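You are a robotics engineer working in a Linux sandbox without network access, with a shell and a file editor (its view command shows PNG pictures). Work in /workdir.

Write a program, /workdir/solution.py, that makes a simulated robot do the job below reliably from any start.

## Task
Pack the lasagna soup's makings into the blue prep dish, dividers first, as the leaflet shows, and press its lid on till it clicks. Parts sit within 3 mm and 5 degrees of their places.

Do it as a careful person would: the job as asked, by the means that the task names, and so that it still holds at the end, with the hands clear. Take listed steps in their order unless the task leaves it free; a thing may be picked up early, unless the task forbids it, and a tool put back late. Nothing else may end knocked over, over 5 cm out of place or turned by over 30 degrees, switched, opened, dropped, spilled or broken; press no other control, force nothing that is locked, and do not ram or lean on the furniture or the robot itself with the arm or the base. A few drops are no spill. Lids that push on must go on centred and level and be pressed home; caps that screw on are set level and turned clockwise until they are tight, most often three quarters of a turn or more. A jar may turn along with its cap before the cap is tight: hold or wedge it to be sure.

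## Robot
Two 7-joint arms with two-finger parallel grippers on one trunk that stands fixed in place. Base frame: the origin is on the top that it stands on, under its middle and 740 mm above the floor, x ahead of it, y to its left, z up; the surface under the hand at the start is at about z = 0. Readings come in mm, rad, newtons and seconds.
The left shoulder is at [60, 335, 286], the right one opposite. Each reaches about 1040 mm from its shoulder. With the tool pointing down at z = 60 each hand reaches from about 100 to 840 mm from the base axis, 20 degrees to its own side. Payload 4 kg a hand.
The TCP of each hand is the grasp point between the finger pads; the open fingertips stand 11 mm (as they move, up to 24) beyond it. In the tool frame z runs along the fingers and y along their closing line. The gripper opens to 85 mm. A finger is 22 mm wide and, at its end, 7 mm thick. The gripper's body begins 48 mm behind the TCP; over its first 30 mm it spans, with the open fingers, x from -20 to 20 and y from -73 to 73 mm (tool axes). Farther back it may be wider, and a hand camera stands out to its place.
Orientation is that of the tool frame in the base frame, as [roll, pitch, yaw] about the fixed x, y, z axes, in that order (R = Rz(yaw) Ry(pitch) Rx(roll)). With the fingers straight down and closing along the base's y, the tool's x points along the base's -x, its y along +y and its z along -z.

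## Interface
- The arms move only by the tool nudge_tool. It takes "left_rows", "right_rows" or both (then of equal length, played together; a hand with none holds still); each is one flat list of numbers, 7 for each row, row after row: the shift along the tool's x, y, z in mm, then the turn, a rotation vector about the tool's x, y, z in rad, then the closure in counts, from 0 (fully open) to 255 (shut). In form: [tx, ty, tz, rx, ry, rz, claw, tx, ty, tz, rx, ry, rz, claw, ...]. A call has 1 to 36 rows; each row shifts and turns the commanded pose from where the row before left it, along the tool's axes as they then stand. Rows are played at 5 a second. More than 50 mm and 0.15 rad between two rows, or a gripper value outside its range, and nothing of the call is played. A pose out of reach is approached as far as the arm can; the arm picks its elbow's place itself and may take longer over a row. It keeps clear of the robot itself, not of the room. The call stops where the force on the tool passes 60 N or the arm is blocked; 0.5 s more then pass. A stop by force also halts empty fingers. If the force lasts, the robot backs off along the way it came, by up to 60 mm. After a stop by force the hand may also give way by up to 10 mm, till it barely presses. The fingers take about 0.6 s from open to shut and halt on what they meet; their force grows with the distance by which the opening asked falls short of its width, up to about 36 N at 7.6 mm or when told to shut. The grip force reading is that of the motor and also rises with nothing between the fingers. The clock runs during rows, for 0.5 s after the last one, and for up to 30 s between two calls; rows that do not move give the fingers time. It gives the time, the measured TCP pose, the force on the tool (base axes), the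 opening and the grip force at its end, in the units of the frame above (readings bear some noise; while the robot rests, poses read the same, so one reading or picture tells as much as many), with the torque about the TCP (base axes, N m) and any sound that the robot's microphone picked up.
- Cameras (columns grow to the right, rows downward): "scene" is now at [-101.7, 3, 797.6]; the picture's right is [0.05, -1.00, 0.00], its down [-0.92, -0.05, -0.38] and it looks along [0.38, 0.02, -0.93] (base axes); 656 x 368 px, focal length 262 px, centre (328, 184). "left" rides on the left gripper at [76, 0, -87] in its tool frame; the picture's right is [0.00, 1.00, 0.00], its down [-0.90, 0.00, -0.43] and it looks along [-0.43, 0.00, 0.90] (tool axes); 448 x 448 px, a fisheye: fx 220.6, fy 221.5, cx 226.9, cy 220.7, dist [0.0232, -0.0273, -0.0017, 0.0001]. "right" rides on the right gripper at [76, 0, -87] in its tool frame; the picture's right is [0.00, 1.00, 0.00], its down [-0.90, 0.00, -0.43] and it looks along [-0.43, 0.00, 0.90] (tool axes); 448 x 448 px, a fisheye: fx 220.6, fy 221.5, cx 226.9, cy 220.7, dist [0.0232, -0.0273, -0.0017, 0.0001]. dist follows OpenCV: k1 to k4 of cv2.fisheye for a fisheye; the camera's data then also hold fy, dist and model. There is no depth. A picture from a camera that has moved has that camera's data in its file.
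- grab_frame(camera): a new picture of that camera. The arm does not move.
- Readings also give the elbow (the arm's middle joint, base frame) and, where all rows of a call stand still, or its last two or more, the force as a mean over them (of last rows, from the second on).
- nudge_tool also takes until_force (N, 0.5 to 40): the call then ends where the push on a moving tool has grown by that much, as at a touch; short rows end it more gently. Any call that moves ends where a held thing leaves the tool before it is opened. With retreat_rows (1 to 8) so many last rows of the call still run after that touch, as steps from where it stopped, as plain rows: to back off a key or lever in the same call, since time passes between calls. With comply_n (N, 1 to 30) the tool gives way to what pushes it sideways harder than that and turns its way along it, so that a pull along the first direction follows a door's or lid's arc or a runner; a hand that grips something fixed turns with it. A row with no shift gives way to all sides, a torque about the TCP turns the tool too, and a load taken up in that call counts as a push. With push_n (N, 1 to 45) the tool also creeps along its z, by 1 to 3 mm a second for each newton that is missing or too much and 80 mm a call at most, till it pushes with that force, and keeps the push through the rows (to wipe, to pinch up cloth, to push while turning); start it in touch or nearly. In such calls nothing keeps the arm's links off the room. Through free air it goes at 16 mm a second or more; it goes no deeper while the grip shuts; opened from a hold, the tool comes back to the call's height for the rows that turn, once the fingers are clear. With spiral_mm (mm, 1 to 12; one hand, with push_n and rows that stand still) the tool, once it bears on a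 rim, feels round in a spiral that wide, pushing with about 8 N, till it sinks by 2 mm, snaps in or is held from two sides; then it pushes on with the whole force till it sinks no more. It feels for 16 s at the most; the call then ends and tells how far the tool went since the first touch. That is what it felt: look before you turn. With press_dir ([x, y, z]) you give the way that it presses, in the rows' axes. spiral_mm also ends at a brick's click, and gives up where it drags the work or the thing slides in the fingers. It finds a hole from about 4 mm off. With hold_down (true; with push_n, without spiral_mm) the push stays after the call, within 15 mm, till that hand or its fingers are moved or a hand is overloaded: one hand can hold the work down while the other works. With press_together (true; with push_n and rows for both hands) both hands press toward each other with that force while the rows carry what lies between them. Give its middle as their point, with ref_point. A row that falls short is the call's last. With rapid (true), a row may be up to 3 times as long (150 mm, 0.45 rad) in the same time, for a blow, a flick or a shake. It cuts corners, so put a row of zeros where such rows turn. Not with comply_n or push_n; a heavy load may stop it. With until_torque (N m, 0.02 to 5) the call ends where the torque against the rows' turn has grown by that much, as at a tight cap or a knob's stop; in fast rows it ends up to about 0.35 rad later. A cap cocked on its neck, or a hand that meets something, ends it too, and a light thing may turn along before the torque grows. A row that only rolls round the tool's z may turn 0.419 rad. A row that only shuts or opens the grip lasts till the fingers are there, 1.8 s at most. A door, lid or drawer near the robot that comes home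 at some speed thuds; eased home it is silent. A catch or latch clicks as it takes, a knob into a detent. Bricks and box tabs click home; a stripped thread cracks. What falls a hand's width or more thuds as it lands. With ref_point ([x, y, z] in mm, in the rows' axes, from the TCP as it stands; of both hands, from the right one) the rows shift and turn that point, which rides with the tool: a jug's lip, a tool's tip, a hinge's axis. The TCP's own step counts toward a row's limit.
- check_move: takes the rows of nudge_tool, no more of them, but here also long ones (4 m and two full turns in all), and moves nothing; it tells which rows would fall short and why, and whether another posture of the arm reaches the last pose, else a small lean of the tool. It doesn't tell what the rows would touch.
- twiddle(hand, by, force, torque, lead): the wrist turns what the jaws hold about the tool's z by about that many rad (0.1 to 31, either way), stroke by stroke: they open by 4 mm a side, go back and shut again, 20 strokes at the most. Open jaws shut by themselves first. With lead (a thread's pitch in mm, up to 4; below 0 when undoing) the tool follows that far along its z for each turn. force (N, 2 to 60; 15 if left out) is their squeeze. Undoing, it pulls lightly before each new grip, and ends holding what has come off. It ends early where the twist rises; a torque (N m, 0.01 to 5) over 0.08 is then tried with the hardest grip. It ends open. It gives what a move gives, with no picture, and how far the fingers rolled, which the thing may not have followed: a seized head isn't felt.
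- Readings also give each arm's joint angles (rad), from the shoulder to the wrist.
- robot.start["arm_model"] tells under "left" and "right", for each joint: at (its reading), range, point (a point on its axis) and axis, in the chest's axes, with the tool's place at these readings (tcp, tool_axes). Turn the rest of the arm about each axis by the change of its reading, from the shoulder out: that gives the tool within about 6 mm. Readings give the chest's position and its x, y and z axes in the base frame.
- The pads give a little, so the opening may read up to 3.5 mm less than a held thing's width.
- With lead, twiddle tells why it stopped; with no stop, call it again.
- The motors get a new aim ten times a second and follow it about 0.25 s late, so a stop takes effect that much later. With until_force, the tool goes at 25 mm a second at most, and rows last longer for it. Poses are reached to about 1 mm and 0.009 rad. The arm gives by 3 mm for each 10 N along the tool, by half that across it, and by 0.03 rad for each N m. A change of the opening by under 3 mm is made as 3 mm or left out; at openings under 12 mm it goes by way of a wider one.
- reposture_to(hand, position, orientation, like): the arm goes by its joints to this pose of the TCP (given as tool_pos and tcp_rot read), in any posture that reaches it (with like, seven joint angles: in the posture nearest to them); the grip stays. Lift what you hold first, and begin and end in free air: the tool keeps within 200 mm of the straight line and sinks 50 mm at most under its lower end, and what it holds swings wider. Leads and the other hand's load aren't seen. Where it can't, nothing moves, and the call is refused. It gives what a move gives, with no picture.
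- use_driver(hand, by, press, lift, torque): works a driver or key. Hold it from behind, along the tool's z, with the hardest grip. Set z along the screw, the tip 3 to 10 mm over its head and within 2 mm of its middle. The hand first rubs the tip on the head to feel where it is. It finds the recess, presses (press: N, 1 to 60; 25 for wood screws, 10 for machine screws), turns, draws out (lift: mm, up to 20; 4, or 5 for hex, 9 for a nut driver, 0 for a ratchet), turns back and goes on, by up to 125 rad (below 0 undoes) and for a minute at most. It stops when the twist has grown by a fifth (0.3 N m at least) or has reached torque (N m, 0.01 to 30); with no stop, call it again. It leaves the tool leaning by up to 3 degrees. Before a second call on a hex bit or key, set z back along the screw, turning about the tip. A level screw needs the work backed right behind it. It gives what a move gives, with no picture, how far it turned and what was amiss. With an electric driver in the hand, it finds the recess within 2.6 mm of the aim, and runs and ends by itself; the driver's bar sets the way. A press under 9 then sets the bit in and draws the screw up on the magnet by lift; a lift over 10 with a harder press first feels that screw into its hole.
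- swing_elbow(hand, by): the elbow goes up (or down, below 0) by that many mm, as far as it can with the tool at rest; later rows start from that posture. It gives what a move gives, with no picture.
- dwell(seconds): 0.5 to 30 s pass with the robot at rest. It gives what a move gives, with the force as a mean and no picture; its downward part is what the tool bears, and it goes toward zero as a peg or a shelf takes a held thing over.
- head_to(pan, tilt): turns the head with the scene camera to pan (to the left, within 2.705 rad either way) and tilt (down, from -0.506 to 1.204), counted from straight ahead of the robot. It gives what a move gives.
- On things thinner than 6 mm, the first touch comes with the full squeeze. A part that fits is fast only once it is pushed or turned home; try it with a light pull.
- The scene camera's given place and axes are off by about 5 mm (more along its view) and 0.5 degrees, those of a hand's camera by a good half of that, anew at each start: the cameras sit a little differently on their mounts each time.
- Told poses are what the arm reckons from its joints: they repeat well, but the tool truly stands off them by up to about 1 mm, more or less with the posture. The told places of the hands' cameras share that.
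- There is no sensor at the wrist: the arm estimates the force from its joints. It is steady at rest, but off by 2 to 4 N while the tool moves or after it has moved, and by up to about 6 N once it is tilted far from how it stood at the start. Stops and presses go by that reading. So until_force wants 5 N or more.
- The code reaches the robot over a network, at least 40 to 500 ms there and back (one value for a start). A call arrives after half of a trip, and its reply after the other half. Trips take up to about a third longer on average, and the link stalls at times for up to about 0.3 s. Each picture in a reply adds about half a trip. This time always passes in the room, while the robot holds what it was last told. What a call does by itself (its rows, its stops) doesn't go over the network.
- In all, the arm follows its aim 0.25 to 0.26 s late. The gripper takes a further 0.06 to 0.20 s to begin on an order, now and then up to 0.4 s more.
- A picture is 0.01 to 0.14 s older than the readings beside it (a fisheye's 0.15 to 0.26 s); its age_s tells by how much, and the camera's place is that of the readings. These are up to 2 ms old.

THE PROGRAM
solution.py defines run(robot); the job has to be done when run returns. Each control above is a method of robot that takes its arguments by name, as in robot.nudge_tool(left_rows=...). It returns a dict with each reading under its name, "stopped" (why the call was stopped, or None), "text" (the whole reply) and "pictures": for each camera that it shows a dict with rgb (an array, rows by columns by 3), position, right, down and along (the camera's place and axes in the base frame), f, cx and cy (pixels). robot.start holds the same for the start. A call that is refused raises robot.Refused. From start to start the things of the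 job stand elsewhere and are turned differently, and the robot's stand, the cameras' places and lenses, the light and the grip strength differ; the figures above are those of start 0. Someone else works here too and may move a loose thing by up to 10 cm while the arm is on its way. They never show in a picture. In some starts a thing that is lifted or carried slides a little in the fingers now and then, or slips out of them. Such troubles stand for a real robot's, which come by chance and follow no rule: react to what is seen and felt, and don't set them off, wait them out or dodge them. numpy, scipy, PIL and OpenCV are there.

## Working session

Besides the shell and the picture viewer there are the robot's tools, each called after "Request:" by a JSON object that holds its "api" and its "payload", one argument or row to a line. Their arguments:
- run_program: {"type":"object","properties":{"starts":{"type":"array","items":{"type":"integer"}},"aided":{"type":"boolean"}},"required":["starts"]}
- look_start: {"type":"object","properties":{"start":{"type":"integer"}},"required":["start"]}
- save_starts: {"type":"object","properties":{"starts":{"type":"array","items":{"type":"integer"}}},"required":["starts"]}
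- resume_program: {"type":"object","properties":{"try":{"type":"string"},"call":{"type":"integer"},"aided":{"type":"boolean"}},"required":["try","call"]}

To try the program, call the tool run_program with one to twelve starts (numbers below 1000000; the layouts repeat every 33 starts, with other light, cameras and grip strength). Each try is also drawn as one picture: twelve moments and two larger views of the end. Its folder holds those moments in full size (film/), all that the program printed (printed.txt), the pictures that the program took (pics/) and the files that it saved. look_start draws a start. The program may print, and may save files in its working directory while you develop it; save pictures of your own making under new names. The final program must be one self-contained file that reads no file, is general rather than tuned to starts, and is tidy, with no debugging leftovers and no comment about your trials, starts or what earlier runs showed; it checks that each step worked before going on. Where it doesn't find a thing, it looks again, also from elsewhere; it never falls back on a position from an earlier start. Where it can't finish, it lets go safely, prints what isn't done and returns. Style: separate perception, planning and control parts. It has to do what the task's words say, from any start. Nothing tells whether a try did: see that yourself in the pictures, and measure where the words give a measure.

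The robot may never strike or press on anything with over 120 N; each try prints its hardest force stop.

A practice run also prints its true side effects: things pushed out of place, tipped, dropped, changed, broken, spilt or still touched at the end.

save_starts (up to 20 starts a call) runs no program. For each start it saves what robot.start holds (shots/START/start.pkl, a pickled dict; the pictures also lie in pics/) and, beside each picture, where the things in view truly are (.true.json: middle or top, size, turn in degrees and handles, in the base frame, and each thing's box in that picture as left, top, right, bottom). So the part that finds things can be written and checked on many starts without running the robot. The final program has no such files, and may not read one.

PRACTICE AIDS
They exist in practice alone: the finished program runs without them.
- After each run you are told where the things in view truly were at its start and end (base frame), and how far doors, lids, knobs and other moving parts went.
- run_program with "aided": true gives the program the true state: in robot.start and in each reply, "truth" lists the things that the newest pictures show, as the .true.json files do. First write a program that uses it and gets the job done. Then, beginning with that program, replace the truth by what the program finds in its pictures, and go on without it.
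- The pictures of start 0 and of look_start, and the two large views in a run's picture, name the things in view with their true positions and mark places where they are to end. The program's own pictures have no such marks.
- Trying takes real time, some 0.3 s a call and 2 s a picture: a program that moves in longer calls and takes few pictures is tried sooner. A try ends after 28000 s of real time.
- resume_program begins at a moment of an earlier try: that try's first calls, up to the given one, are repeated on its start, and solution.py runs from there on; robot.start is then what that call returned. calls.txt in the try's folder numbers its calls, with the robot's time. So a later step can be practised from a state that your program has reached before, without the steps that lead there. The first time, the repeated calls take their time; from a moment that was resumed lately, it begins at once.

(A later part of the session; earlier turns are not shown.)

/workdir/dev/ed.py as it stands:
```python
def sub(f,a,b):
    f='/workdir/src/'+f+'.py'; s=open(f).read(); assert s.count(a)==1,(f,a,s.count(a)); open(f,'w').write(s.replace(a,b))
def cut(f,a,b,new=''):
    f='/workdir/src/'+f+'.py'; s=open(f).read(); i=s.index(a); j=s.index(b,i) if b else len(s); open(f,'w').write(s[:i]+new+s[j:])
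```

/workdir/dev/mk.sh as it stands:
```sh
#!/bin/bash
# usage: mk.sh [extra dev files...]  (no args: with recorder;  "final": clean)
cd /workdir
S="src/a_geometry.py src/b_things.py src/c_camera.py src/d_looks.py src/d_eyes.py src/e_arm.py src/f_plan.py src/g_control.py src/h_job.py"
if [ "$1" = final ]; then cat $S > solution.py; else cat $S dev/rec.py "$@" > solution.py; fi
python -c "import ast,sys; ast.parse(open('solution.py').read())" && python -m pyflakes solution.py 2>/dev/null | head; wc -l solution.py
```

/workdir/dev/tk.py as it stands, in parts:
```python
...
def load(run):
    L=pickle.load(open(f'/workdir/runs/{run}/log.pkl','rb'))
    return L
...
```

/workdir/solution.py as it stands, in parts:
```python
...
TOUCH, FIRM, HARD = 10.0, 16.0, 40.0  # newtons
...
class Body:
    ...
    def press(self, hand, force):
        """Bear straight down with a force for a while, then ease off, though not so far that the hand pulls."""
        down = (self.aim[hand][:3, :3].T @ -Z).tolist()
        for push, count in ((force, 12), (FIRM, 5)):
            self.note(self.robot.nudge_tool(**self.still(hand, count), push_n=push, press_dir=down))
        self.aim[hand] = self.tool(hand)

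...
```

```bash
cd /workdir; cat src/g_control.py; cat src/h_job.py
```

```text
# ======================================================================================================
# Control
# ======================================================================================================

TOUCH, FIRM, HARD = 10.0, 16.0, 40.0  # newtons


class Setback(Exception):
    """A step did not work out, but another try may."""


class Moved(Setback):
    """A thing is not where it was seen."""


class Unfinished(Exception):
    """The job cannot go on."""


class Body:
    """Drives the robot and keeps its latest readings."""

    def __init__(self, robot):
        self.robot, self.readings, self.heard = robot, robot.start, ""
        chest = pose_of(robot.start["chest position"], rotvec_of(np.array(robot.start["chest axes"]).T))
        self.arms = {hand: Arm(robot.start["arm_model"][hand], chest) for hand in HANDS}
        self.aim = {hand: self.tool(hand) for hand in HANDS}
        self.opening = {hand: min(self.gap(hand), OPEN) for hand in HANDS}

    def tool(self, hand):
        turn = Rotation.from_euler("xyz", self.readings[f"{hand}_tcp_rot"]).as_rotvec()
        return pose_of(self.readings[f"{hand}_tool_pos"], turn)

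    def posture(self, hand):
        return np.array(self.readings[f"{hand}_joint angles"])

    def gap(self, hand):
        return self.readings[f"{hand}_finger_gap"]

    def picture(self, camera):
        return self.robot.grab_frame(camera=camera)["pictures"][camera]

    def note(self, readings):
        """Keep a call's readings; tells whether the call ran to its end."""
        self.readings = readings
        self.heard += str(readings.get("heard") or "")
        return not readings["stopped"] and not any("out of reach" in key for key in readings)

    def snapped(self):
        """Whether something was heard to snap home, and not to pop out after that."""
        return self.heard.rfind("snap") > self.heard.rfind("pop")

    def turn_head(self, pan, tilt):
        self.note(self.robot.head_to(pan=pan, tilt=tilt))

    def rows(self, hand, target, step):
        """Rows along the straight line from the commanded pose to the target, and one to come to rest."""
        start, claw = self.aim[hand], 255 - 3 * self.opening[hand]
        shift, turn = (target - start)[:3, 3], rotvec_of(inverse(start) @ target)
        count = int(np.clip(np.ceil(max(np.linalg.norm(shift) / step, np.linalg.norm(turn) / 0.1)), 1, 35))
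        rows = [[*(start[:3, :3] @ rotation(turn * k / count)).T @ shift / count, *turn / count, claw]
                for k in range(count)] + [[0, 0, 0, 0, 0, 0, claw]]
        return {f"{hand}_rows": [float(value) for row in rows for value in row]}

    def still(self, hand, count):
        return {f"{hand}_rows": [0, 0, 0, 0, 0, 0, float(255 - 3 * self.opening[hand])] * count}

    def can_reach(self, hand, target):
        return not any("fall short" in key for key in self.robot.check_move(**self.rows(hand, target, 10)))

    def line(self, hand, target, step=20.0, **options):
        """Move the tool straight to a pose; tells whether it got there."""
        done = self.note(self.robot.nudge_tool(**self.rows(hand, target, step), **options))
        distance, angle = apart(self.tool(hand), target)
        pressed = np.linalg.norm(self.readings[f"{hand}_contact_force"]) > 6
        self.aim[hand] = target if done and (pressed or distance < 1.6 and angle < 0.015) else self.tool(hand)
        return done

    def feel(self, hand, target, force=TOUCH):
        """Move towards a pose till something is touched. The force is only estimated, so a touch has to repeat."""
        last = None
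        for _ in range(5):
            if self.line(hand, target, 5.0, until_force=force):
                return True
            if last is not None and apart(self.tool(hand), last)[0] < 2:
                break
            last = self.tool(hand)
        return False

    def press(self, hand, force):
        """Bear straight down with a force for a while, then ease off, though not so far that the hand pulls."""
        down = (self.aim[hand][:3, :3].T @ -Z).tolist()
        for push, count in ((force, 12), (FIRM, 5)):
            self.note(self.robot.nudge_tool(**self.still(hand, count), push_n=push, press_dir=down))
        self.aim[hand] = self.tool(hand)

    def rise(self, hand, height):
        if self.aim[hand][2, 3] < height - 1:
            self.line(hand, at_height(self.aim[hand], height), 14.0)

    def grip(self, hand, opening):
        if opening != self.opening[hand]:
            self.opening[hand] = opening
            self.note(self.robot.nudge_tool(**self.still(hand, 2)))

    def swing(self, hand, posture):
        """Go to a posture by the joints; False where the robot refuses."""
        pose = self.arms[hand].forward(posture)[0][0]
        try:
            done = self.note(self.robot.reposture_to(
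                hand=hand, position=pose[:3, 3].tolist(), like=posture.tolist(),
                orientation=Rotation.from_matrix(pose[:3, :3]).as_euler("xyz").tolist()))
        except self.robot.Refused:
            return False
        self.aim[hand] = pose if done else self.tool(hand)
        if not done:
            raise Setback(f"the {hand} arm was stopped on its way")
        return True

    def settle(self):
        self.note(self.robot.dwell(seconds=0.5))

# ======================================================================================================
# The job
# ======================================================================================================

TRIES = 10
LOOKOUTS = [(330, 230), (330, -230), (150, 400), (150, 60), (200, -400), (520, 400), (520, -400), (560, 0), (720, 100)]
NEARBY = 200.0  # things this near to a part may be in the way of the hand that takes it
ALLOWED = (1.9, 2.3, 2.8)  # how far a part may seem from its place, at first and later; the measure errs a little
WELL_TURNED = np.radians(3.5)
IN_GROOVES = 4.5  # a divider that seems this near to its place is held there by its grooves


def good_enough(part, miss, allowed):
    return miss is not None and miss[0] < (IN_GROOVES if part.is_divider else allowed) and miss[1] < WELL_TURNED


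@dataclass
class Load:
    """A part in a hand."""
    part: Thing
    hand: str
    grip: np.ndarray  # the tool's pose in the part's frame
    fingers: Handling | Clasp
    source: np.ndarray = None  # where it may be put back
    place: np.ndarray = None  # its pose in the dish, the way round that suits the arm

    def explains(self, gap):
        return max(self.fingers.squeeze + 1.5, self.fingers.width - 5) < gap < self.fingers.width + 4


class Job:
    def __init__(self, robot):
        self.kit, self.body = Kit(), Body(robot)
        self.planner = Planner(self.body.arms, self.kit, self.body.posture)
        self.eyes = Eyes(self.body, self.kit, robot.start["pictures"])
        self.load = None

    def do(self):
        self.survey()
        self.insist(self.inspect_dish, self.kit.dish)
        for part in self.kit.parts:
            self.insist(self.pack, part)
        self.insist(self.close, self.kit.lid)

    def insist(self, step, thing):
        """Repeat a step till it works."""
        for _ in range(TRIES):
            try:
                return step(thing)
            except Setback as setback:
                print(f"{thing.name}: {setback}")
                self.let_go()
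        raise Unfinished(f"too many setbacks with the {thing.name}")

    # ---- Getting about

    def travel(self, hand, posture):
        """Bring an arm to a posture by the first route that the robot accepts; False where there is none."""
        balls, carried = hand_balls(min(self.body.gap(hand), OPEN)), []
        if self.load and self.load.hand == hand:
            balls, carried = np.vstack([balls, load_balls(self.load.part, self.load.grip)]), [self.load.part]
        for refusals in range(4):
            if np.abs(posture - self.body.posture(hand)).max() < 0.01:
                return True
            route = next(itertools.islice(self.planner.routes(hand, posture, balls, carried), refusals, None), None)
            if route is None:
                break
            if all(self.body.swing(hand, stop) for stop in route):
                return True
        return False

    def park(self, hand):
        parked = self.planner.parked(hand)
        if np.abs(parked - self.body.posture(hand))[[1, 3, 5]].max() > 0.1:
            self.body.rise(hand, CARRY)
            self.travel(hand, parked)

    def bring(self, hand, posture):
        """Bring an arm to a posture, with the other one out of its way."""
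        self.body.rise(hand, CARRY)
        self.park(other(hand))
        return self.travel(hand, posture)

    def stand(self, highs, lows, balls, costs=0.0, hands=HANDS, ignore=()):
        """Bring a hand to one of the high poses, from which it can go on to the low one; gives hand and index."""
        for hand, index, posture in self.planner.stands(highs, lows, costs, hands, balls, ignore)[:6]:
            if self.bring(hand, posture):
                return hand, index
        raise Setback("no hand gets there")

    def hover(self, poses, costs=0.0):
        """Bring the load over one of the poses of the tool; gives its index."""
        load = self.load
        return self.stand(overhead(poses), np.array(poses), hand_balls(load.fingers.width + 4), costs,
                          [load.hand], [load.part, *self.kit.filled_dish()])[1]

    # ---- Looking

    def survey(self):
        for hand in (*HANDS, HANDS[0]):
            self.park(hand)
        self.body.turn_head(0.0, 1.05)
        views = [self.eyes.look("scene"), *self.eyes.first_views]
        self.eyes.search([thing for thing in self.kit.things if not thing.is_divider], views)
        if self.kit.leaflet.pose is None:
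            self.eyes.search([self.kit.leaflet], [self.examine(flat_pose(330, 0), 400)])

    def examine(self, spot, height, turns=12):
        """A view of a spot from above, by whichever hand gets there most easily, in one of so many even turns."""
        leans = [(yaw_of(spot) + FULL_TURN * k / turns, lean) for k in range(turns) for lean in (0.0, -0.3, 0.3, -0.6)]
        poses = np.array([tool_pose([*spot[:2, 3], 0], *lean) @ pose_of((-45, 0, -height)) for lean in leans])
        hand, _ = self.stand(poses, poses, hand_balls(OPEN), [4 * abs(lean) for _, lean in leans])
        self.body.grip(hand, OPEN)
        self.body.settle()
        return self.eyes.look(hand)

    def views_of(self, spots, height):
        """Yield views of those of the spots that a hand gets to."""
        for spot in spots:
            with suppress(Setback):
                yield self.examine(spot, height)

    def overviews(self, last):
        """Yield views of the whole table, beginning where a thing was last."""
        spots = [flat_pose(*spot) for spot in LOOKOUTS]
        if last is not None:
            spots.sort(key=lambda spot: apart(spot, last)[0])
            yield from self.views_of([last], 260)
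        for hand in HANDS:
            self.park(hand)
        yield self.eyes.look("scene")
        yield from self.views_of(spots, 330)

    def find(self, part):
        """Look for a part, any way up: around where it was, then all over the table. Doubtful sightings count last."""
        last, tried, sightings = part.pose, [], []
        for view in self.overviews(last):
            spots = self.eyes.suspects(part, view)[:3]
            if last is not None:
                spots = sorted([*spots, at_height(last, 0)], key=lambda spot: apart(spot, at_height(last, 0))[0] or 110)
            for spot in spots:
                if all(apart(spot, done)[0] > 40 for done in tried):
                    tried.append(spot)
                    sightings += filter(None, [self.locate(part, spot)])
                merit, pose = max(sightings, key=lambda sighting: sighting[0], default=(0.0, None))
                if merit > max(0.75 - 0.05 * len(tried), GLIMPSED):
                    return self.kit.rest_on(part, pose)
        if not sightings:
            raise Unfinished(f"the {part.name} is nowhere to be seen")
        self.kit.rest_on(part, max(sightings, key=lambda sighting: sighting[0])[1])

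    def locate(self, part, spot):
        """Look at a spot and what stands around it from three sides; gives (merit, pose) if the part lies there."""
        views = list(self.views_of([shifted(spot, offset) for offset in circle(60, 0, 3)], 180))
        for near in self.kit.known([self.kit.leaflet, self.kit.holder]):
            if apart(spot, near.pose)[0] < NEARBY and not near.packed and near.shape != part.shape:
                for view in sorted(views, key=lambda view: apart(view.pose, near.pose)[0]):
                    if self.eyes.follow(near, view):
                        break
        return self.eyes.locate(part, views, spot) if len(views) > 1 else None

    def inspect_dish(self, dish):
        """Measure the dish and learn which way round it stands; gives the view of it."""
        overviews = self.overviews(dish.pose)
        for _ in range(6):
            before = dish.pose
            view = None if before is None else self.examine(before, 160, 4)
            if view is None or not self.eyes.follow(dish, view):
                if not any(self.eyes.search([dish], [view]) for view in overviews):
                    raise Unfinished("the dish is nowhere to be seen")
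            elif apart(dish.pose, before)[0] < 40 and self.eyes.orient(dish, view):
                return view
        raise Setback("it cannot be made out")

    # ---- Taking

    def fetch(self, part):
        """Get a part into a hand, held as it is to go into the dish."""
        for _ in range(6):
            part.attempts += 1
            if part.pose is None or part.lost:
                self.find(part)
            with suppress(Moved):
                plan = self.approach(part) if self.kit.lies_well(part) and part.attempts % 5 else None
                if plan:
                    return self.take(part, plan, self.confirm(part, plan.hand, plan.source))
                self.rescue(part)
                if part.is_divider:
                    return self.hand_over()
                self.set_down()
        raise Setback("it does not stay where it was seen")

    def confirm(self, part, hand, expected):
        """The pose of a part that lies well, as the hand over it sees it; it has to be about the expected one."""
        self.body.settle()
        view = self.eyes.look(hand)
        part.lost = not (self.eyes.follow(part, view) and self.eyes.orient(part, view))
        pose = part.nearest_alike(part.pose, expected)
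        distance, angle = apart(pose, expected)
        if part.lost or distance > 20 or angle > 0.2:
            raise Moved("it is not where it was seen")
        return pose

    def approach(self, part):
        """Bring a hand over a part, by the best plan that the robot can follow; None where there is none."""
        for plan in self.planner.plans(part)[:10]:
            if self.bring(plan.hand, plan.posture):
                self.body.grip(plan.hand, plan.opening)
                if self.body.can_reach(plan.hand, plan.source @ plan.grip):
                    return plan
        return None

    def take(self, part, plan, source):
        """Go down to a part, make sure that it is between the fingers, grip and lift it."""
        body, hand, target = self.body, plan.hand, source @ plan.grip
        body.line(hand, at_height(target, body.aim[hand][2, 3]))
        seen = self.eyes.measure(part, self.eyes.look(hand), source) if body.feel(hand, target) else None
        if seen is None or apart(seen, source)[0] > 5:
            body.rise(hand, CARRY)
            raise Moved("it is not between the fingers")
        part.pose = source = at_height(seen, source[2, 3])
        if apart(source @ plan.grip, body.tool(hand))[0] > 1:
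            body.line(hand, source @ plan.grip)
        self.lift(Load(part, hand, plan.grip, HANDLING[part.shape], source if self.kit.in_dish(part) is None else None))

    def lift(self, load, height=CARRY):
        self.body.grip(load.hand, load.fingers.squeeze)
        self.load = load
        self.check_grip()
        self.body.rise(load.hand, height)
        self.check_grip()

    def holds(self):
        """Whether the load is still in the fingers. If not, it is noted as lost under the hand."""
        load, gap = self.load, self.body.gap(self.load.hand)
        if load.explains(gap):
            return True
        self.load, load.part.lost = None, True
        load.part.pose = flat_pose(*(self.body.tool(load.hand) @ inverse(load.grip))[:2, 3])
        self.body.grip(load.hand, min(gap + 6, OPEN))
        return False

    def check_grip(self):
        if not self.holds():
            raise Setback("it is not in the fingers")

    def release(self):
        body, load, self.load = self.body, self.load, None
        load.part.pose = body.tool(load.hand) @ inverse(load.grip)
        body.grip(load.hand, body.gap(load.hand) + (12 if load.part.is_divider else 4))
        body.rise(load.hand, CARRY)

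    # ---- Things that lie awkwardly

    def rescue(self, part):
        """Take a part in whichever way a hand gets to it. Where none does, drag it clear for the next try."""
        body = self.body
        for clasp in CLASPS[part.shape]:
            grips, costs = loose_grips(part, clasp)
            picks = part.pose @ grips
            try:
                hand, index = self.stand(backed_off(picks, 110), picks, clasp.balls, costs, ignore=[part])
            except Setback:
                continue
            body.grip(hand, clasp.opening)
            if self.kit.lies_well(part):
                picks = self.confirm(part, hand, part.pose) @ grips
            part.tried_grips += (grips[index],)
            body.line(hand, backed_off(picks[index], 70))
            body.feel(hand, picks[index])
            if apart(body.tool(hand), picks[index])[0] > 3:
                body.line(hand, backed_off(picks[index], 110))
                break
            return self.lift(Load(part, hand, grips[index], clasp), CARRY + 40)
        part.lost = True
        self.drag(part, self.planner.roomier(part))
        raise Setback("there was no room for the fingers")

    def set_down(self):
        """Put the load back where it was, or else on a free spot, as upright as can be."""
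        body, load = self.body, self.load
        here = body.tool(load.hand)[:2, 3]
        poses = list(self.planner.resting_poses(load.part, load.grip, load.fingers.width + 4, here))
        costs = [9.0] * len(poses)
        if load.source is not None:
            poses, costs = [*poses, load.source], [*costs, 0.0]
        pose = poses[self.hover(np.array(poses) @ load.grip, costs)]
        self.check_grip()
        body.line(load.hand, at_height(pose @ load.grip, body.aim[load.hand][2, 3]))
        body.feel(load.hand, shifted(pose @ load.grip, -Z))
        self.release()
        self.kit.rest_on(load.part, pose)
        load.part.lost = not self.kit.lies_well(load.part)

    def hand_over(self):
        """Let the other hand take the held divider by its top, unless it is held by it."""
        body, load, part = self.body, self.load, self.load.part
        if lean_of(load.grip) < 0.7:
            return
        giver, taker = load.hand, other(load.hand)
        for pose, grip, giving, taking in self.planner.meetings(part, giver, load.grip)[:6]:
            if self.bring(giver, giving) and body.line(giver, pose @ load.grip):
                self.check_grip()
                part.pose = pose
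                body.grip(taker, HANDOVER_OPENING)
                if self.travel(taker, taking) and body.feel(taker, pose @ grip):
                    break
                body.line(taker, backed_off(body.aim[taker], 110))
        else:
            raise Setback("the hands do not meet")
        taken = Load(part, taker, grip, HANDLING[part.shape])
        body.grip(taker, taken.fingers.squeeze)
        if not taken.explains(body.gap(taker)):
            body.grip(taker, HANDOVER_OPENING)
            body.line(taker, backed_off(body.aim[taker], 110))
            raise Setback("the other hand misses it")
        self.load = taken
        body.grip(giver, load.fingers.width + 24)
        body.line(giver, backed_off(body.aim[giver], 70))
        self.check_grip()

    def drag(self, part, target, by_wall=0.0):
        """Press on a part with the fingers shut and drag it to the target; gives the hand."""
        body, heights = self.body, np.arange(0.0, 160)
        above = at_height(part.pose @ part.middle, 0)[:3, 3] + heights[:, None] * Z
        top = heights[np.min([solid.gaps(above) for solid in part.bodies()], 0) < 0.5].max()
        path = [at_height(target @ flat_pose(*stop), top - 5) for stop in dragging(part, target, by_wall)]
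        tools, costs = pressing_tools()
        nears = shifted(path[0], Z * 8) @ tools
        hand, index = self.stand(overhead(nears), nears, hand_balls(0), costs, ignore=[part, *self.kit.filled_dish()])
        body.grip(hand, 0)
        body.line(hand, overhead(nears)[index])
        if body.feel(hand, nears[index]):
            for stop in path:
                body.line(hand, stop @ tools[index], 3.0)
        body.rise(hand, CARRY)
        return hand

    # ---- Putting into the dish

    def carry(self, part):
        """Take a part and bring it over the dish."""
        self.fetch(part)
        load, places = self.load, places_for(part)
        load.place = places[self.hover([release_pose(part, self.kit.dish.pose @ place, load.grip) for place in places])]

    def line_up(self):
        """Bring the load just over its place, going by pictures of it and of the dish; gives where to let it go."""
        body, load, dish = self.body, self.load, self.kit.dish
        for _ in range(7):
            body.settle()
            self.check_grip()
            view = self.eyes.look(load.hand)
            grip = self.eyes.measure_grip(load.part, view, load.grip)
            if grip is None:
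                raise Setback("it has shifted in the fingers")
            load.grip = grip
            if not self.eyes.follow(dish, view, load) and not self.eyes.search([dish], [view, self.eyes.look("scene")]):
                raise Setback("the dish is not to be seen")
            target = release_pose(load.part, dish.pose @ load.place, grip)
            near = ready_pose(load.part, target, grip)
            distance, angle = apart(near, body.tool(load.hand))
            if distance < 2.0 and angle < 0.015:
                return target
            distance = apart(at_height(near, 0), at_height(body.tool(load.hand), 0))[0]
            if distance > 12 or angle > 0.1:
                body.rise(load.hand, CARRY)
            if distance > 25 or angle > 0.25:
                self.hover([target])
            elif not (body.line(load.hand, at_height(near, body.aim[load.hand][2, 3])) and body.feel(load.hand, near)):
                raise Setback("something is in the way over the dish")
        raise Setback("it does not come to lie over its place")

    def lower(self, beyond):
        """Lower the load to where it is let go, and feel `beyond` that for the dish."""
        body, hand = self.body, self.load.hand
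        for _ in range(3):
            target = self.line_up()
            body.line(hand, at_height(target, body.aim[hand][2, 3]))
            body.feel(hand, shifted(target, -Z * beyond))
            if body.tool(hand)[2, 3] < target[2, 3] + 3.5:
                return
            body.rise(hand, CARRY)
        raise Setback("it does not go in")

    def thread(self):
        """Slide the held divider down its grooves to the dish's floor."""
        body, load = self.body, self.load
        for _ in range(4):
            target = self.line_up()
            *steps, last = threading(load.part, target, load.grip)
            if all(body.feel(load.hand, step) for step in steps):
                body.feel(load.hand, last, FIRM)
            self.check_grip()
            if body.tool(load.hand)[2, 3] < target[2, 3] + 2.5:
                return
            self.square()
        raise Setback("it does not go in")

    def square(self):
        """Press the held divider's lower edge on the dish's rim, so that it sits level in the fingers again."""
        body, load, dish = self.body, self.load, self.kit.dish
        aside = Y if load.part.shape == "long" else X
        on_rim = dish.pose @ pose_of(77.5 * aside + (RIM - FLOOR) * Z) @ load.place
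        body.rise(load.hand, CARRY + 15)
        body.line(load.hand, at_height(on_rim @ load.grip, CARRY + 15))
        if not body.feel(load.hand, shifted(on_rim @ load.grip, -Z * 9)):
            body.press(load.hand, HARD)
            load.grip = inverse(on_rim) @ body.tool(load.hand)
        body.line(load.hand, shifted(body.aim[load.hand], Z * 9))

    def pack(self, part):
        """Bring a part to its place from wherever it is."""
        if part.pose is None or part.lost:
            self.find(part)
        if part.packed or self.kit.in_own_compartment(part):
            part.packed = True
            for neighbour in self.kit.parts[:self.kit.parts.index(part) + 1]:
                if neighbour.shape == part.shape:
                    self.correct(neighbour)
            return
        self.carry(part)
        hand = self.load.hand
        if part.is_divider:
            self.thread()
        else:
            self.lower(0.0 if HANDLING[part.shape].lowest_tips else 2.0)
        self.release()
        part.pose, part.packed = self.kit.goal(part), True
        self.correct(part, hand)

    def misplacement(self, part, view):
        """How far a packed part lies from its place, as a distance and an angle; None if it isn't seen there."""
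        seen = self.eyes.measure_in_dish(part, view) if self.eyes.follow(self.kit.dish, view) else None
        if seen is None:
            return None
        part.pose = part.nearest_alike(seen, self.kit.goal(part))
        return apart(part.pose, self.kit.goal(part))

    def look_at_place(self, part, hand=None):
        """The misplacement of a packed part, as seen by a hand that is over it, or else from other sides."""
        if hand:
            self.body.grip(hand, OPEN)
        miss = hand and self.misplacement(part, self.eyes.look(hand))
        for height in (130, 200):
            miss = miss or self.misplacement(part, self.examine(self.kit.goal(part), height, 4))
        if not miss:
            part.packed, part.lost = False, True
            raise Setback(f"the {part.name} is not at its place")
        return miss

    def correct(self, part, hand=None):
        """Make sure that a packed part lies at its place; drag it there if need be."""
        for allowed in np.repeat(ALLOWED, 2):
            miss = self.look_at_place(part, hand)
            if good_enough(part, miss, allowed):
                return
            if part.is_divider:
                break
            goal = self.kit.dish.pose @ (part.place if part.period else pose_of(part.place[:3, 3]))
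            hand = self.drag(part, goal, wall_beside(part, part.place) * (miss[1] > WELL_TURNED))
        part.packed, part.lost = False, True
        raise Setback(f"the {part.name} stays beside its place")

    def check_contents(self):
        """Look over the whole dish and mend what is amiss; mending may shift a neighbour, so look again after it."""
        for allowed in (*ALLOWED[1:], ALLOWED[-1]):
            view = self.inspect_dish(self.kit.dish)
            amiss = [part for part in self.kit.parts
                     if not (part.packed and good_enough(part, self.misplacement(part, view), allowed))]
            if not amiss:
                return
            for part in amiss:
                self.insist(self.pack, part)

    def close(self, lid):
        """Check the dish's contents, set the lid on and press it till it clicks."""
        body = self.body
        if lid.lost:
            self.find(lid)
        if lid.pose is not None and lid.pose[2, 3] > FLOOR:
            self.rescue(lid)
            self.set_down()
        self.check_contents()
        self.carry(lid)
        hand = self.load.hand
        body.heard = ""
        self.lower(0.0)
        for force in (HARD, HARD + 5, HARD + 5):
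            if not body.snapped():
                body.press(hand, force)
        self.release()
        if not body.snapped():
            raise Setback("it does not click")
        lid.pose, lid.packed = self.kit.goal(lid), True
        body.grip(hand, OPEN)

    # ---- Giving up a try

    def let_go(self):
        """Put down what is held and bring the hands up."""
        body = self.body
        body.settle()
        if self.load and self.holds():
            part = self.load.part
            with suppress(Setback):
                self.set_down()
            if self.load and self.holds():
                body.feel(self.load.hand, at_height(body.aim[self.load.hand], 20))
                self.release()
            part.lost = True
        for hand in HANDS:
            body.rise(hand, CARRY)

    def withdraw(self):
        self.let_go()
        for hand in HANDS:
            self.body.rise(hand, CARRY + 60)


def run(robot):
    job = Job(robot)
    try:
        job.do()
    except (Unfinished, Setback, robot.Refused) as trouble:
        left = [thing.name for thing in (*job.kit.parts, job.kit.lid) if not thing.packed]
        print(f"Not finished: {trouble}. Not in place: {', '.join(left)}.")
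    else:
        print("All is packed and the lid is on.")
    job.withdraw()
```

```bash
cd /workdir/dev; cat jam.py; cat tell.py; cat endchk.py; python - <<'E'
from ed import *
sub('g_control','TOUCH, FIRM, HARD = 10.0, 16.0, 40.0  # newtons','TOUCH, FIRM, STRONG, HARD = 10.0, 16.0, 28.0, 40.0  # newtons')
sub('h_job','body.press(load.hand, HARD)\n            load.grip','body.press(load.hand, STRONG)\n            load.grip')
E
cd ..; dev/mk.sh dev/jam.py; grep -n "STRONG" solution.py
```

```text
# ---- practice only: miss the grooves at the first try
_thr=threading; JAMMED=set()
def threading(part,target,grip):
    steps=_thr(part,target,grip)
    if part.name in JAMMED: return steps
    JAMMED.add(part.name); goal=target@inverse(grip); way=np.sign(grip[0,3]) or 1.0
    return [shifted(s,-goal[:3,0]*way*5.5) for s in steps]
_sq=Job.square
def sq(self):
    t=lambda:[(x['centre'][2],x['tilt']) for x in REC.truth if x['name']==self.load.part.name]
    a,g=t(),self.load.grip[:3,3].round(1); _sq(self); print('    tilt',a,'->',t(),'grip',g,self.load.grip[:3,3].round(1))
Job.square=sq
def do(J):
    J.survey(); J.insist(J.inspect_dish,J.kit.dish)
    for p in J.kit.parts[:2]: J.insist(J.pack,p)
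Job.do=do

_feel=Body.feel
def feel(self,hand,target,force=TOUCH):
    n=len(REC.calls); r=_feel(self,hand,target,force)
    if len(REC.calls)-n>1 and force==TOUCH and REC.job.load is None: print('   feel',r,'calls',n+1,len(REC.calls),'short by',(target-self.tool(hand))[:3,3].round(1),'lean',round(float(lean_of(target)),2))
    return r
Body.feel=feel
_lift2=Job.lift
def lift2(self,load,height=CARRY):
    if height>CARRY: print('   grip',load.hand,load.grip[:3,3].round(),'open',load.fingers.opening,'w',load.fingers.width)
    _lift2(self,load,height)
Job.lift=lift2
"""usage: endchk.py < lines 'start: dish;long;short;s1;s2;noodle;onion;spinach;lid' each 'x y z yaw'"""
import sys, numpy as np
def wrap(a,p): return (a+p/2)%p-p/2
for line in sys.stdin:
    if not line.strip(): continue
    n,r=line.split(':'); v=[np.array(list(map(float,p.split()))) for p in r.split(';')]
    d=v[0]; a=np.radians(d[3]); R=np.array([[np.cos(a),np.sin(a)],[-np.sin(a),np.cos(a)]])
    loc=[R@(p[:2]-d[:2]) for p in v[1:]]; yaw=[p[3]-d[3] for p in v[1:]]; z=[p[2] for p in v[1:]]
    if loc[2][1]<loc[3][1]:
        for l in (loc,yaw,z): l[2],l[3]=l[3],l[2]
    goals=[(0,0,0,360,30),(30,0,90,180,30),(-38,54,0,180,20),(-38,22,0,180,20),(-38,-38,0,180,19),(68,38,0,0,27),(68,-38,0,0,27),(0,0,0,180,67)]
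    out=[];ok=True
    for nm,l,y,h,g in zip('L S s1 s2 N O Sp lid'.split(),loc,yaw,z,goals):
        e=np.linalg.norm([*(l-g[:2]),h-g[4]]); t=abs(wrap(y-g[2],g[3])) if g[3] else 0
        ok&=e<=3 and t<=5; out.append(f"{nm} {e:.1f}/{t:.0f}")
    print(n,'OK ' if ok else 'BAD',' | '.join(out))
2395 solution.py
1657:TOUCH, FIRM, STRONG, HARD = 10.0, 16.0, 28.0, 40.0  # newtons
2182:            body.press(load.hand, STRONG)
```

Request:
{"api": "run_program", "payload": {
  "starts": [560,561,562],
  "aided": true
}}

```text
start 560: the program ran to its end; ended at 178 s after 111 calls; force stops 0; side effects: none; picture: runs/065_start560/film.png
truly, at the start (base frame, mm): prep dish middle [327.0, -44.0, 29.0], turned 168.0 degrees; long divider middle [258.0, -347.0, 30.0], turned -100.0 degrees; short divider middle [210.0, -339.0, 30.0], turned -100.0 degrees; browned sausage middle [396.0, 278.0, 19.0], turned -105.0 degrees; browned sausage middle [443.0, 262.0, 19.0], turned -110.0 degrees; lasagna noodle bundle middle [224.0, 195.0, 13.0], turned -5.0 degrees; onion tub middle [90.0, 232.0, 21.0], turned -142.0 degrees; spinach tub middle [147.0, 117.0, 21.0], turned -168.0 degrees; dish lid middle [476.0, -355.0, 17.0], turned -173.0 degrees; leaflet middle [674.0, -17.0, 133.0], turned -82.0 degrees; oblong plate middle [420.0, 270.0, 6.0], turned -108.0 degrees; divider holder middle [234.0, -343.0, 10.0], turned -100.0 degrees
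truly, at the end (base frame, mm): prep dish middle [328.0, -46.0, 29.0], turned 169.0 degrees; long divider middle [328.0, -46.0, 30.0], turned 169.0 degrees; short divider middle [299.0, -40.0, 30.0], turned -101.0 degrees; browned sausage middle [396.0, 278.0, 19.0], turned -105.0 degrees; browned sausage middle [443.0, 262.0, 19.0], turned -110.0 degrees; lasagna noodle bundle middle [224.0, 195.0, 13.0], turned -5.0 degrees; onion tub middle [90.0, 232.0, 21.0], turned -142.0 degrees; spinach tub middle [147.0, 117.0, 21.0], turned -168.0 degrees; dish lid middle [476.0, -355.0, 17.0], turned -173.0 degrees; oblong plate middle [420.0, 270.0, 6.0], turned -108.0 degrees; leaflet middle [674.0, -17.0, 133.0], turned -82.0 degrees; divider holder middle [234.0, -343.0, 10.0], turned -100.0 degrees
  > square long divider call 33
    tilt [(55.0, 15)] -> [(82.0, 0)] grip [ 0.3 -0.1 50.5] [-2.8  0.8 47.7]
  > square short divider call 83
    tilt [(61.0, 17)] -> [(83.0, 1)] grip [29.9  0.  52.4] [27.5 -0.9 48.3]
All is packed and the lid is on.
TRUE long(0.0,0.0,0|0,0) shor(-0.4,0.4,0|0,0) saus(-16.1,-378.3,-1|81,0) saus(-16.1,-346.3,-1|81,0) nood(186.1,-178.7,-6|6,0) onio(342.3,-33.1,-6|0,0) spin(37.7,-161.4,-6|0,0) lid(-204.2,275.1,-50|18,0)
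cpu 10 pics 18

start 561: the program ran to its end; ended at 256 s after 160 calls; force stops 0; side effects: none; picture: runs/065_start561/film.png
truly, at the start (base frame, mm): prep dish middle [432.0, -75.0, 29.0], turned -76.0 degrees; long divider middle [186.0, -227.0, 30.0], turned -100.0 degrees; short divider middle [138.0, -219.0, 30.0], turned -100.0 degrees; browned sausage middle [441.0, 355.0, 19.0], turned -52.0 degrees; browned sausage middle [482.0, 384.0, 19.0], turned -57.0 degrees; lasagna noodle bundle middle [269.0, 196.0, 13.0], turned -39.0 degrees; onion tub middle [205.0, 11.0, 21.0], turned 68.0 degrees; spinach tub middle [500.0, 192.0, 21.0], turned 180.0 degrees; dish lid middle [501.0, -393.0, 17.0], turned -34.0 degrees; leaflet middle [700.0, 16.0, 133.0], turned -94.0 degrees; oblong plate middle [461.0, 370.0, 6.0], turned -55.0 degrees; divider holder middle [162.0, -223.0, 10.0], turned -100.0 degrees
truly, at the end (base frame, mm): prep dish middle [427.0, -72.0, 29.0], turned -76.0 degrees; long divider middle [427.0, -72.0, 30.0], turned -76.0 degrees; short divider middle [434.0, -101.0, 30.0], turned 14.0 degrees; browned sausage middle [441.0, 355.0, 19.0], turned -52.0 degrees; browned sausage middle [482.0, 384.0, 19.0], turned -57.0 degrees; lasagna noodle bundle middle [269.0, 196.0, 13.0], turned -39.0 degrees; onion tub middle [205.0, 11.0, 21.0], turned 68.0 degrees; spinach tub middle [500.0, 192.0, 21.0], turned 180.0 degrees; dish lid middle [501.0, -393.0, 17.0], turned -34.0 degrees; divider holder middle [162.0, -223.0, 10.0], turned -100.0 degrees; leaflet middle [700.0, 16.0, 133.0], turned -94.0 degrees
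  > square short divider call 59
    tilt [(61.0, 16)] -> [(92.0, 9)] grip [41.6  0.  52.4] [38.2  2.8 53.6]
  > square short divider call 83
    tilt [(64.0, 11)] -> [(85.0, 3)] grip [41.3  0.2 53.6] [37.5  3.  49.3]
  > square short divider call 106
    tilt [(35.0, 2)] -> [(59.0, 2)] grip [43.9 -0.  49.3] [43.7  0.9 24. ]
   eyes measure_grip short divider -> None pic 17
short divider: it has shifted in the fingers
  > found short divider at [ 320. -217.   22.] tilt 9 (true [-1.  4.  2.] tilt 0) pic 21
  > rescue short divider at [ 320. -217.   22.] tilt 9 (true [-1.  4.  2.] tilt 0) call 136
  > hand_over 0.0 call 142
All is packed and the lid is on.
TRUE long(-0.0,0.0,0|0,0) shor(-0.2,0.2,0|0,0) saus(-372.9,62.9,-1|24,0) saus(-372.9,94.9,-1|24,0) nood(-260.3,-50.5,-6|37,0) onio(22.0,-308.0,-6|0,0) spin(-94.6,338.8,-6|0,0) lid(329.4,-5.9,-50|42,0)
cpu 16 pics 25

start 562: the program ran to its end; ended at 217 s after 128 calls; force stops 0; side effects: none; picture: runs/065_start562/film.png
truly, at the start (base frame, mm): prep dish middle [302.0, -6.0, 29.0], turned 147.0 degrees; long divider middle [220.0, -315.0, 30.0], turned -56.0 degrees; short divider middle [180.0, -342.0, 30.0], turned -56.0 degrees; browned sausage middle [448.0, 303.0, 19.0], turned -105.0 degrees; browned sausage middle [495.0, 287.0, 19.0], turned -110.0 degrees; lasagna noodle bundle middle [194.0, 181.0, 13.0], turned -165.0 degrees; onion tub middle [287.0, 313.0, 21.0], turned -45.0 degrees; spinach tub middle [495.0, 105.0, 21.0], turned 161.0 degrees; dish lid middle [387.0, -335.0, 17.0], turned 90.0 degrees; leaflet middle [680.0, -62.0, 133.0], turned -91.0 degrees; oblong plate middle [472.0, 295.0, 6.0], turned -108.0 degrees; divider holder middle [200.0, -329.0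, 10.0], turned -56.0 degrees
truly, at the end (base frame, mm): prep dish middle [304.0, -6.0, 29.0], turned 147.0 degrees; long divider middle [304.0, -6.0, 30.0], turned 147.0 degrees; short divider middle [279.0, 10.0, 30.0], turned -123.0 degrees; browned sausage middle [448.0, 303.0, 19.0], turned -105.0 degrees; browned sausage middle [495.0, 287.0, 19.0], turned -110.0 degrees; lasagna noodle bundle middle [194.0, 181.0, 13.0], turned -165.0 degrees; onion tub middle [287.0, 313.0, 21.0], turned -45.0 degrees; spinach tub middle [495.0, 105.0, 21.0], turned 161.0 degrees; dish lid middle [387.0, -335.0, 17.0], turned 90.0 degrees; divider holder middle [200.0, -329.0, 10.0], turned -56.0 degrees; oblong plate middle [472.0, 295.0, 6.0], turned -108.0 degrees; leaflet middle [680.0, -62.0, 133.0], turned -91.0 degrees
  > found long divider at [ 220. -316.   30.] tilt 0 (true [-0.  1.  0.] tilt 0) pic 6
  > square long divider call 51
    tilt [(55.0, 15)] -> [(83.0, 0)] grip [ 0.2 -0.2 50.4] [-2.4  1.3 47.9]
  > square short divider call 100
    tilt [(62.0, 15)] -> [(84.0, 0)] grip [-30.2   0.   52.4] [-31.2  -1.4  48.2]
All is packed and the lid is on.
TRUE long(0.0,0.0,0|0,0) shor(0.2,0.3,0|0,0) saus(85.5,-391.6,-1|-72,0) saus(85.5,-359.6,-1|-72,0) nood(232.1,-58.9,-6|48,0) onio(294.4,-124.6,-6|0,0) spin(-231.1,6.1,-6|0,0) lid(-248.8,230.7,-50|-57,0)
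cpu 20 pics 23
```

```bash
cd /workdir; dev/mk.sh final; awk 'length>120' solution.py | wc -l; grep -c "REC\|pickle" solution.py; grep -n "open(\|truth\|print(" solution.py; ls runs | sed 's/.*start//' | sort -n | uniq | tr '\n' ' '; cp solution.py dev/final_candidate_1.py
```

```text
2304 solution.py
0
0
1825:                print(f"{thing.name}: {setback}")
2301:        print(f"Not finished: {trouble}. Not in place: {', '.join(left)}.")
2303:        print("All is packed and the lid is on.")
0 1 2 3 4 5 6 7 8 9 10 11 12 13 14 15 16 17 18 19 20 21 22 23 24 25 26 27 28 29 30 31 32 33 34 35 36 38 39 40 41 42 44 46 47 48 49 50 52 53 54 55 56 57 58 59 60 61 62 63 66 99 100 101 102 103 104 105 132 165 200 205 210 215 220 225 300 301 302 303 304 305 306 307 308 309 310 311 312 313 314 315 316 317 318 319 320 321 322 323 324 325 326 327 328 329 330 331 332 340 400 403 406 409 412 415 418 421 424 427 430 434 440 443 446 449 452 457 495 497 498 501 503 504 506 507 509 510 512 513 540 543 546 549 552 555 560 561 562 
```

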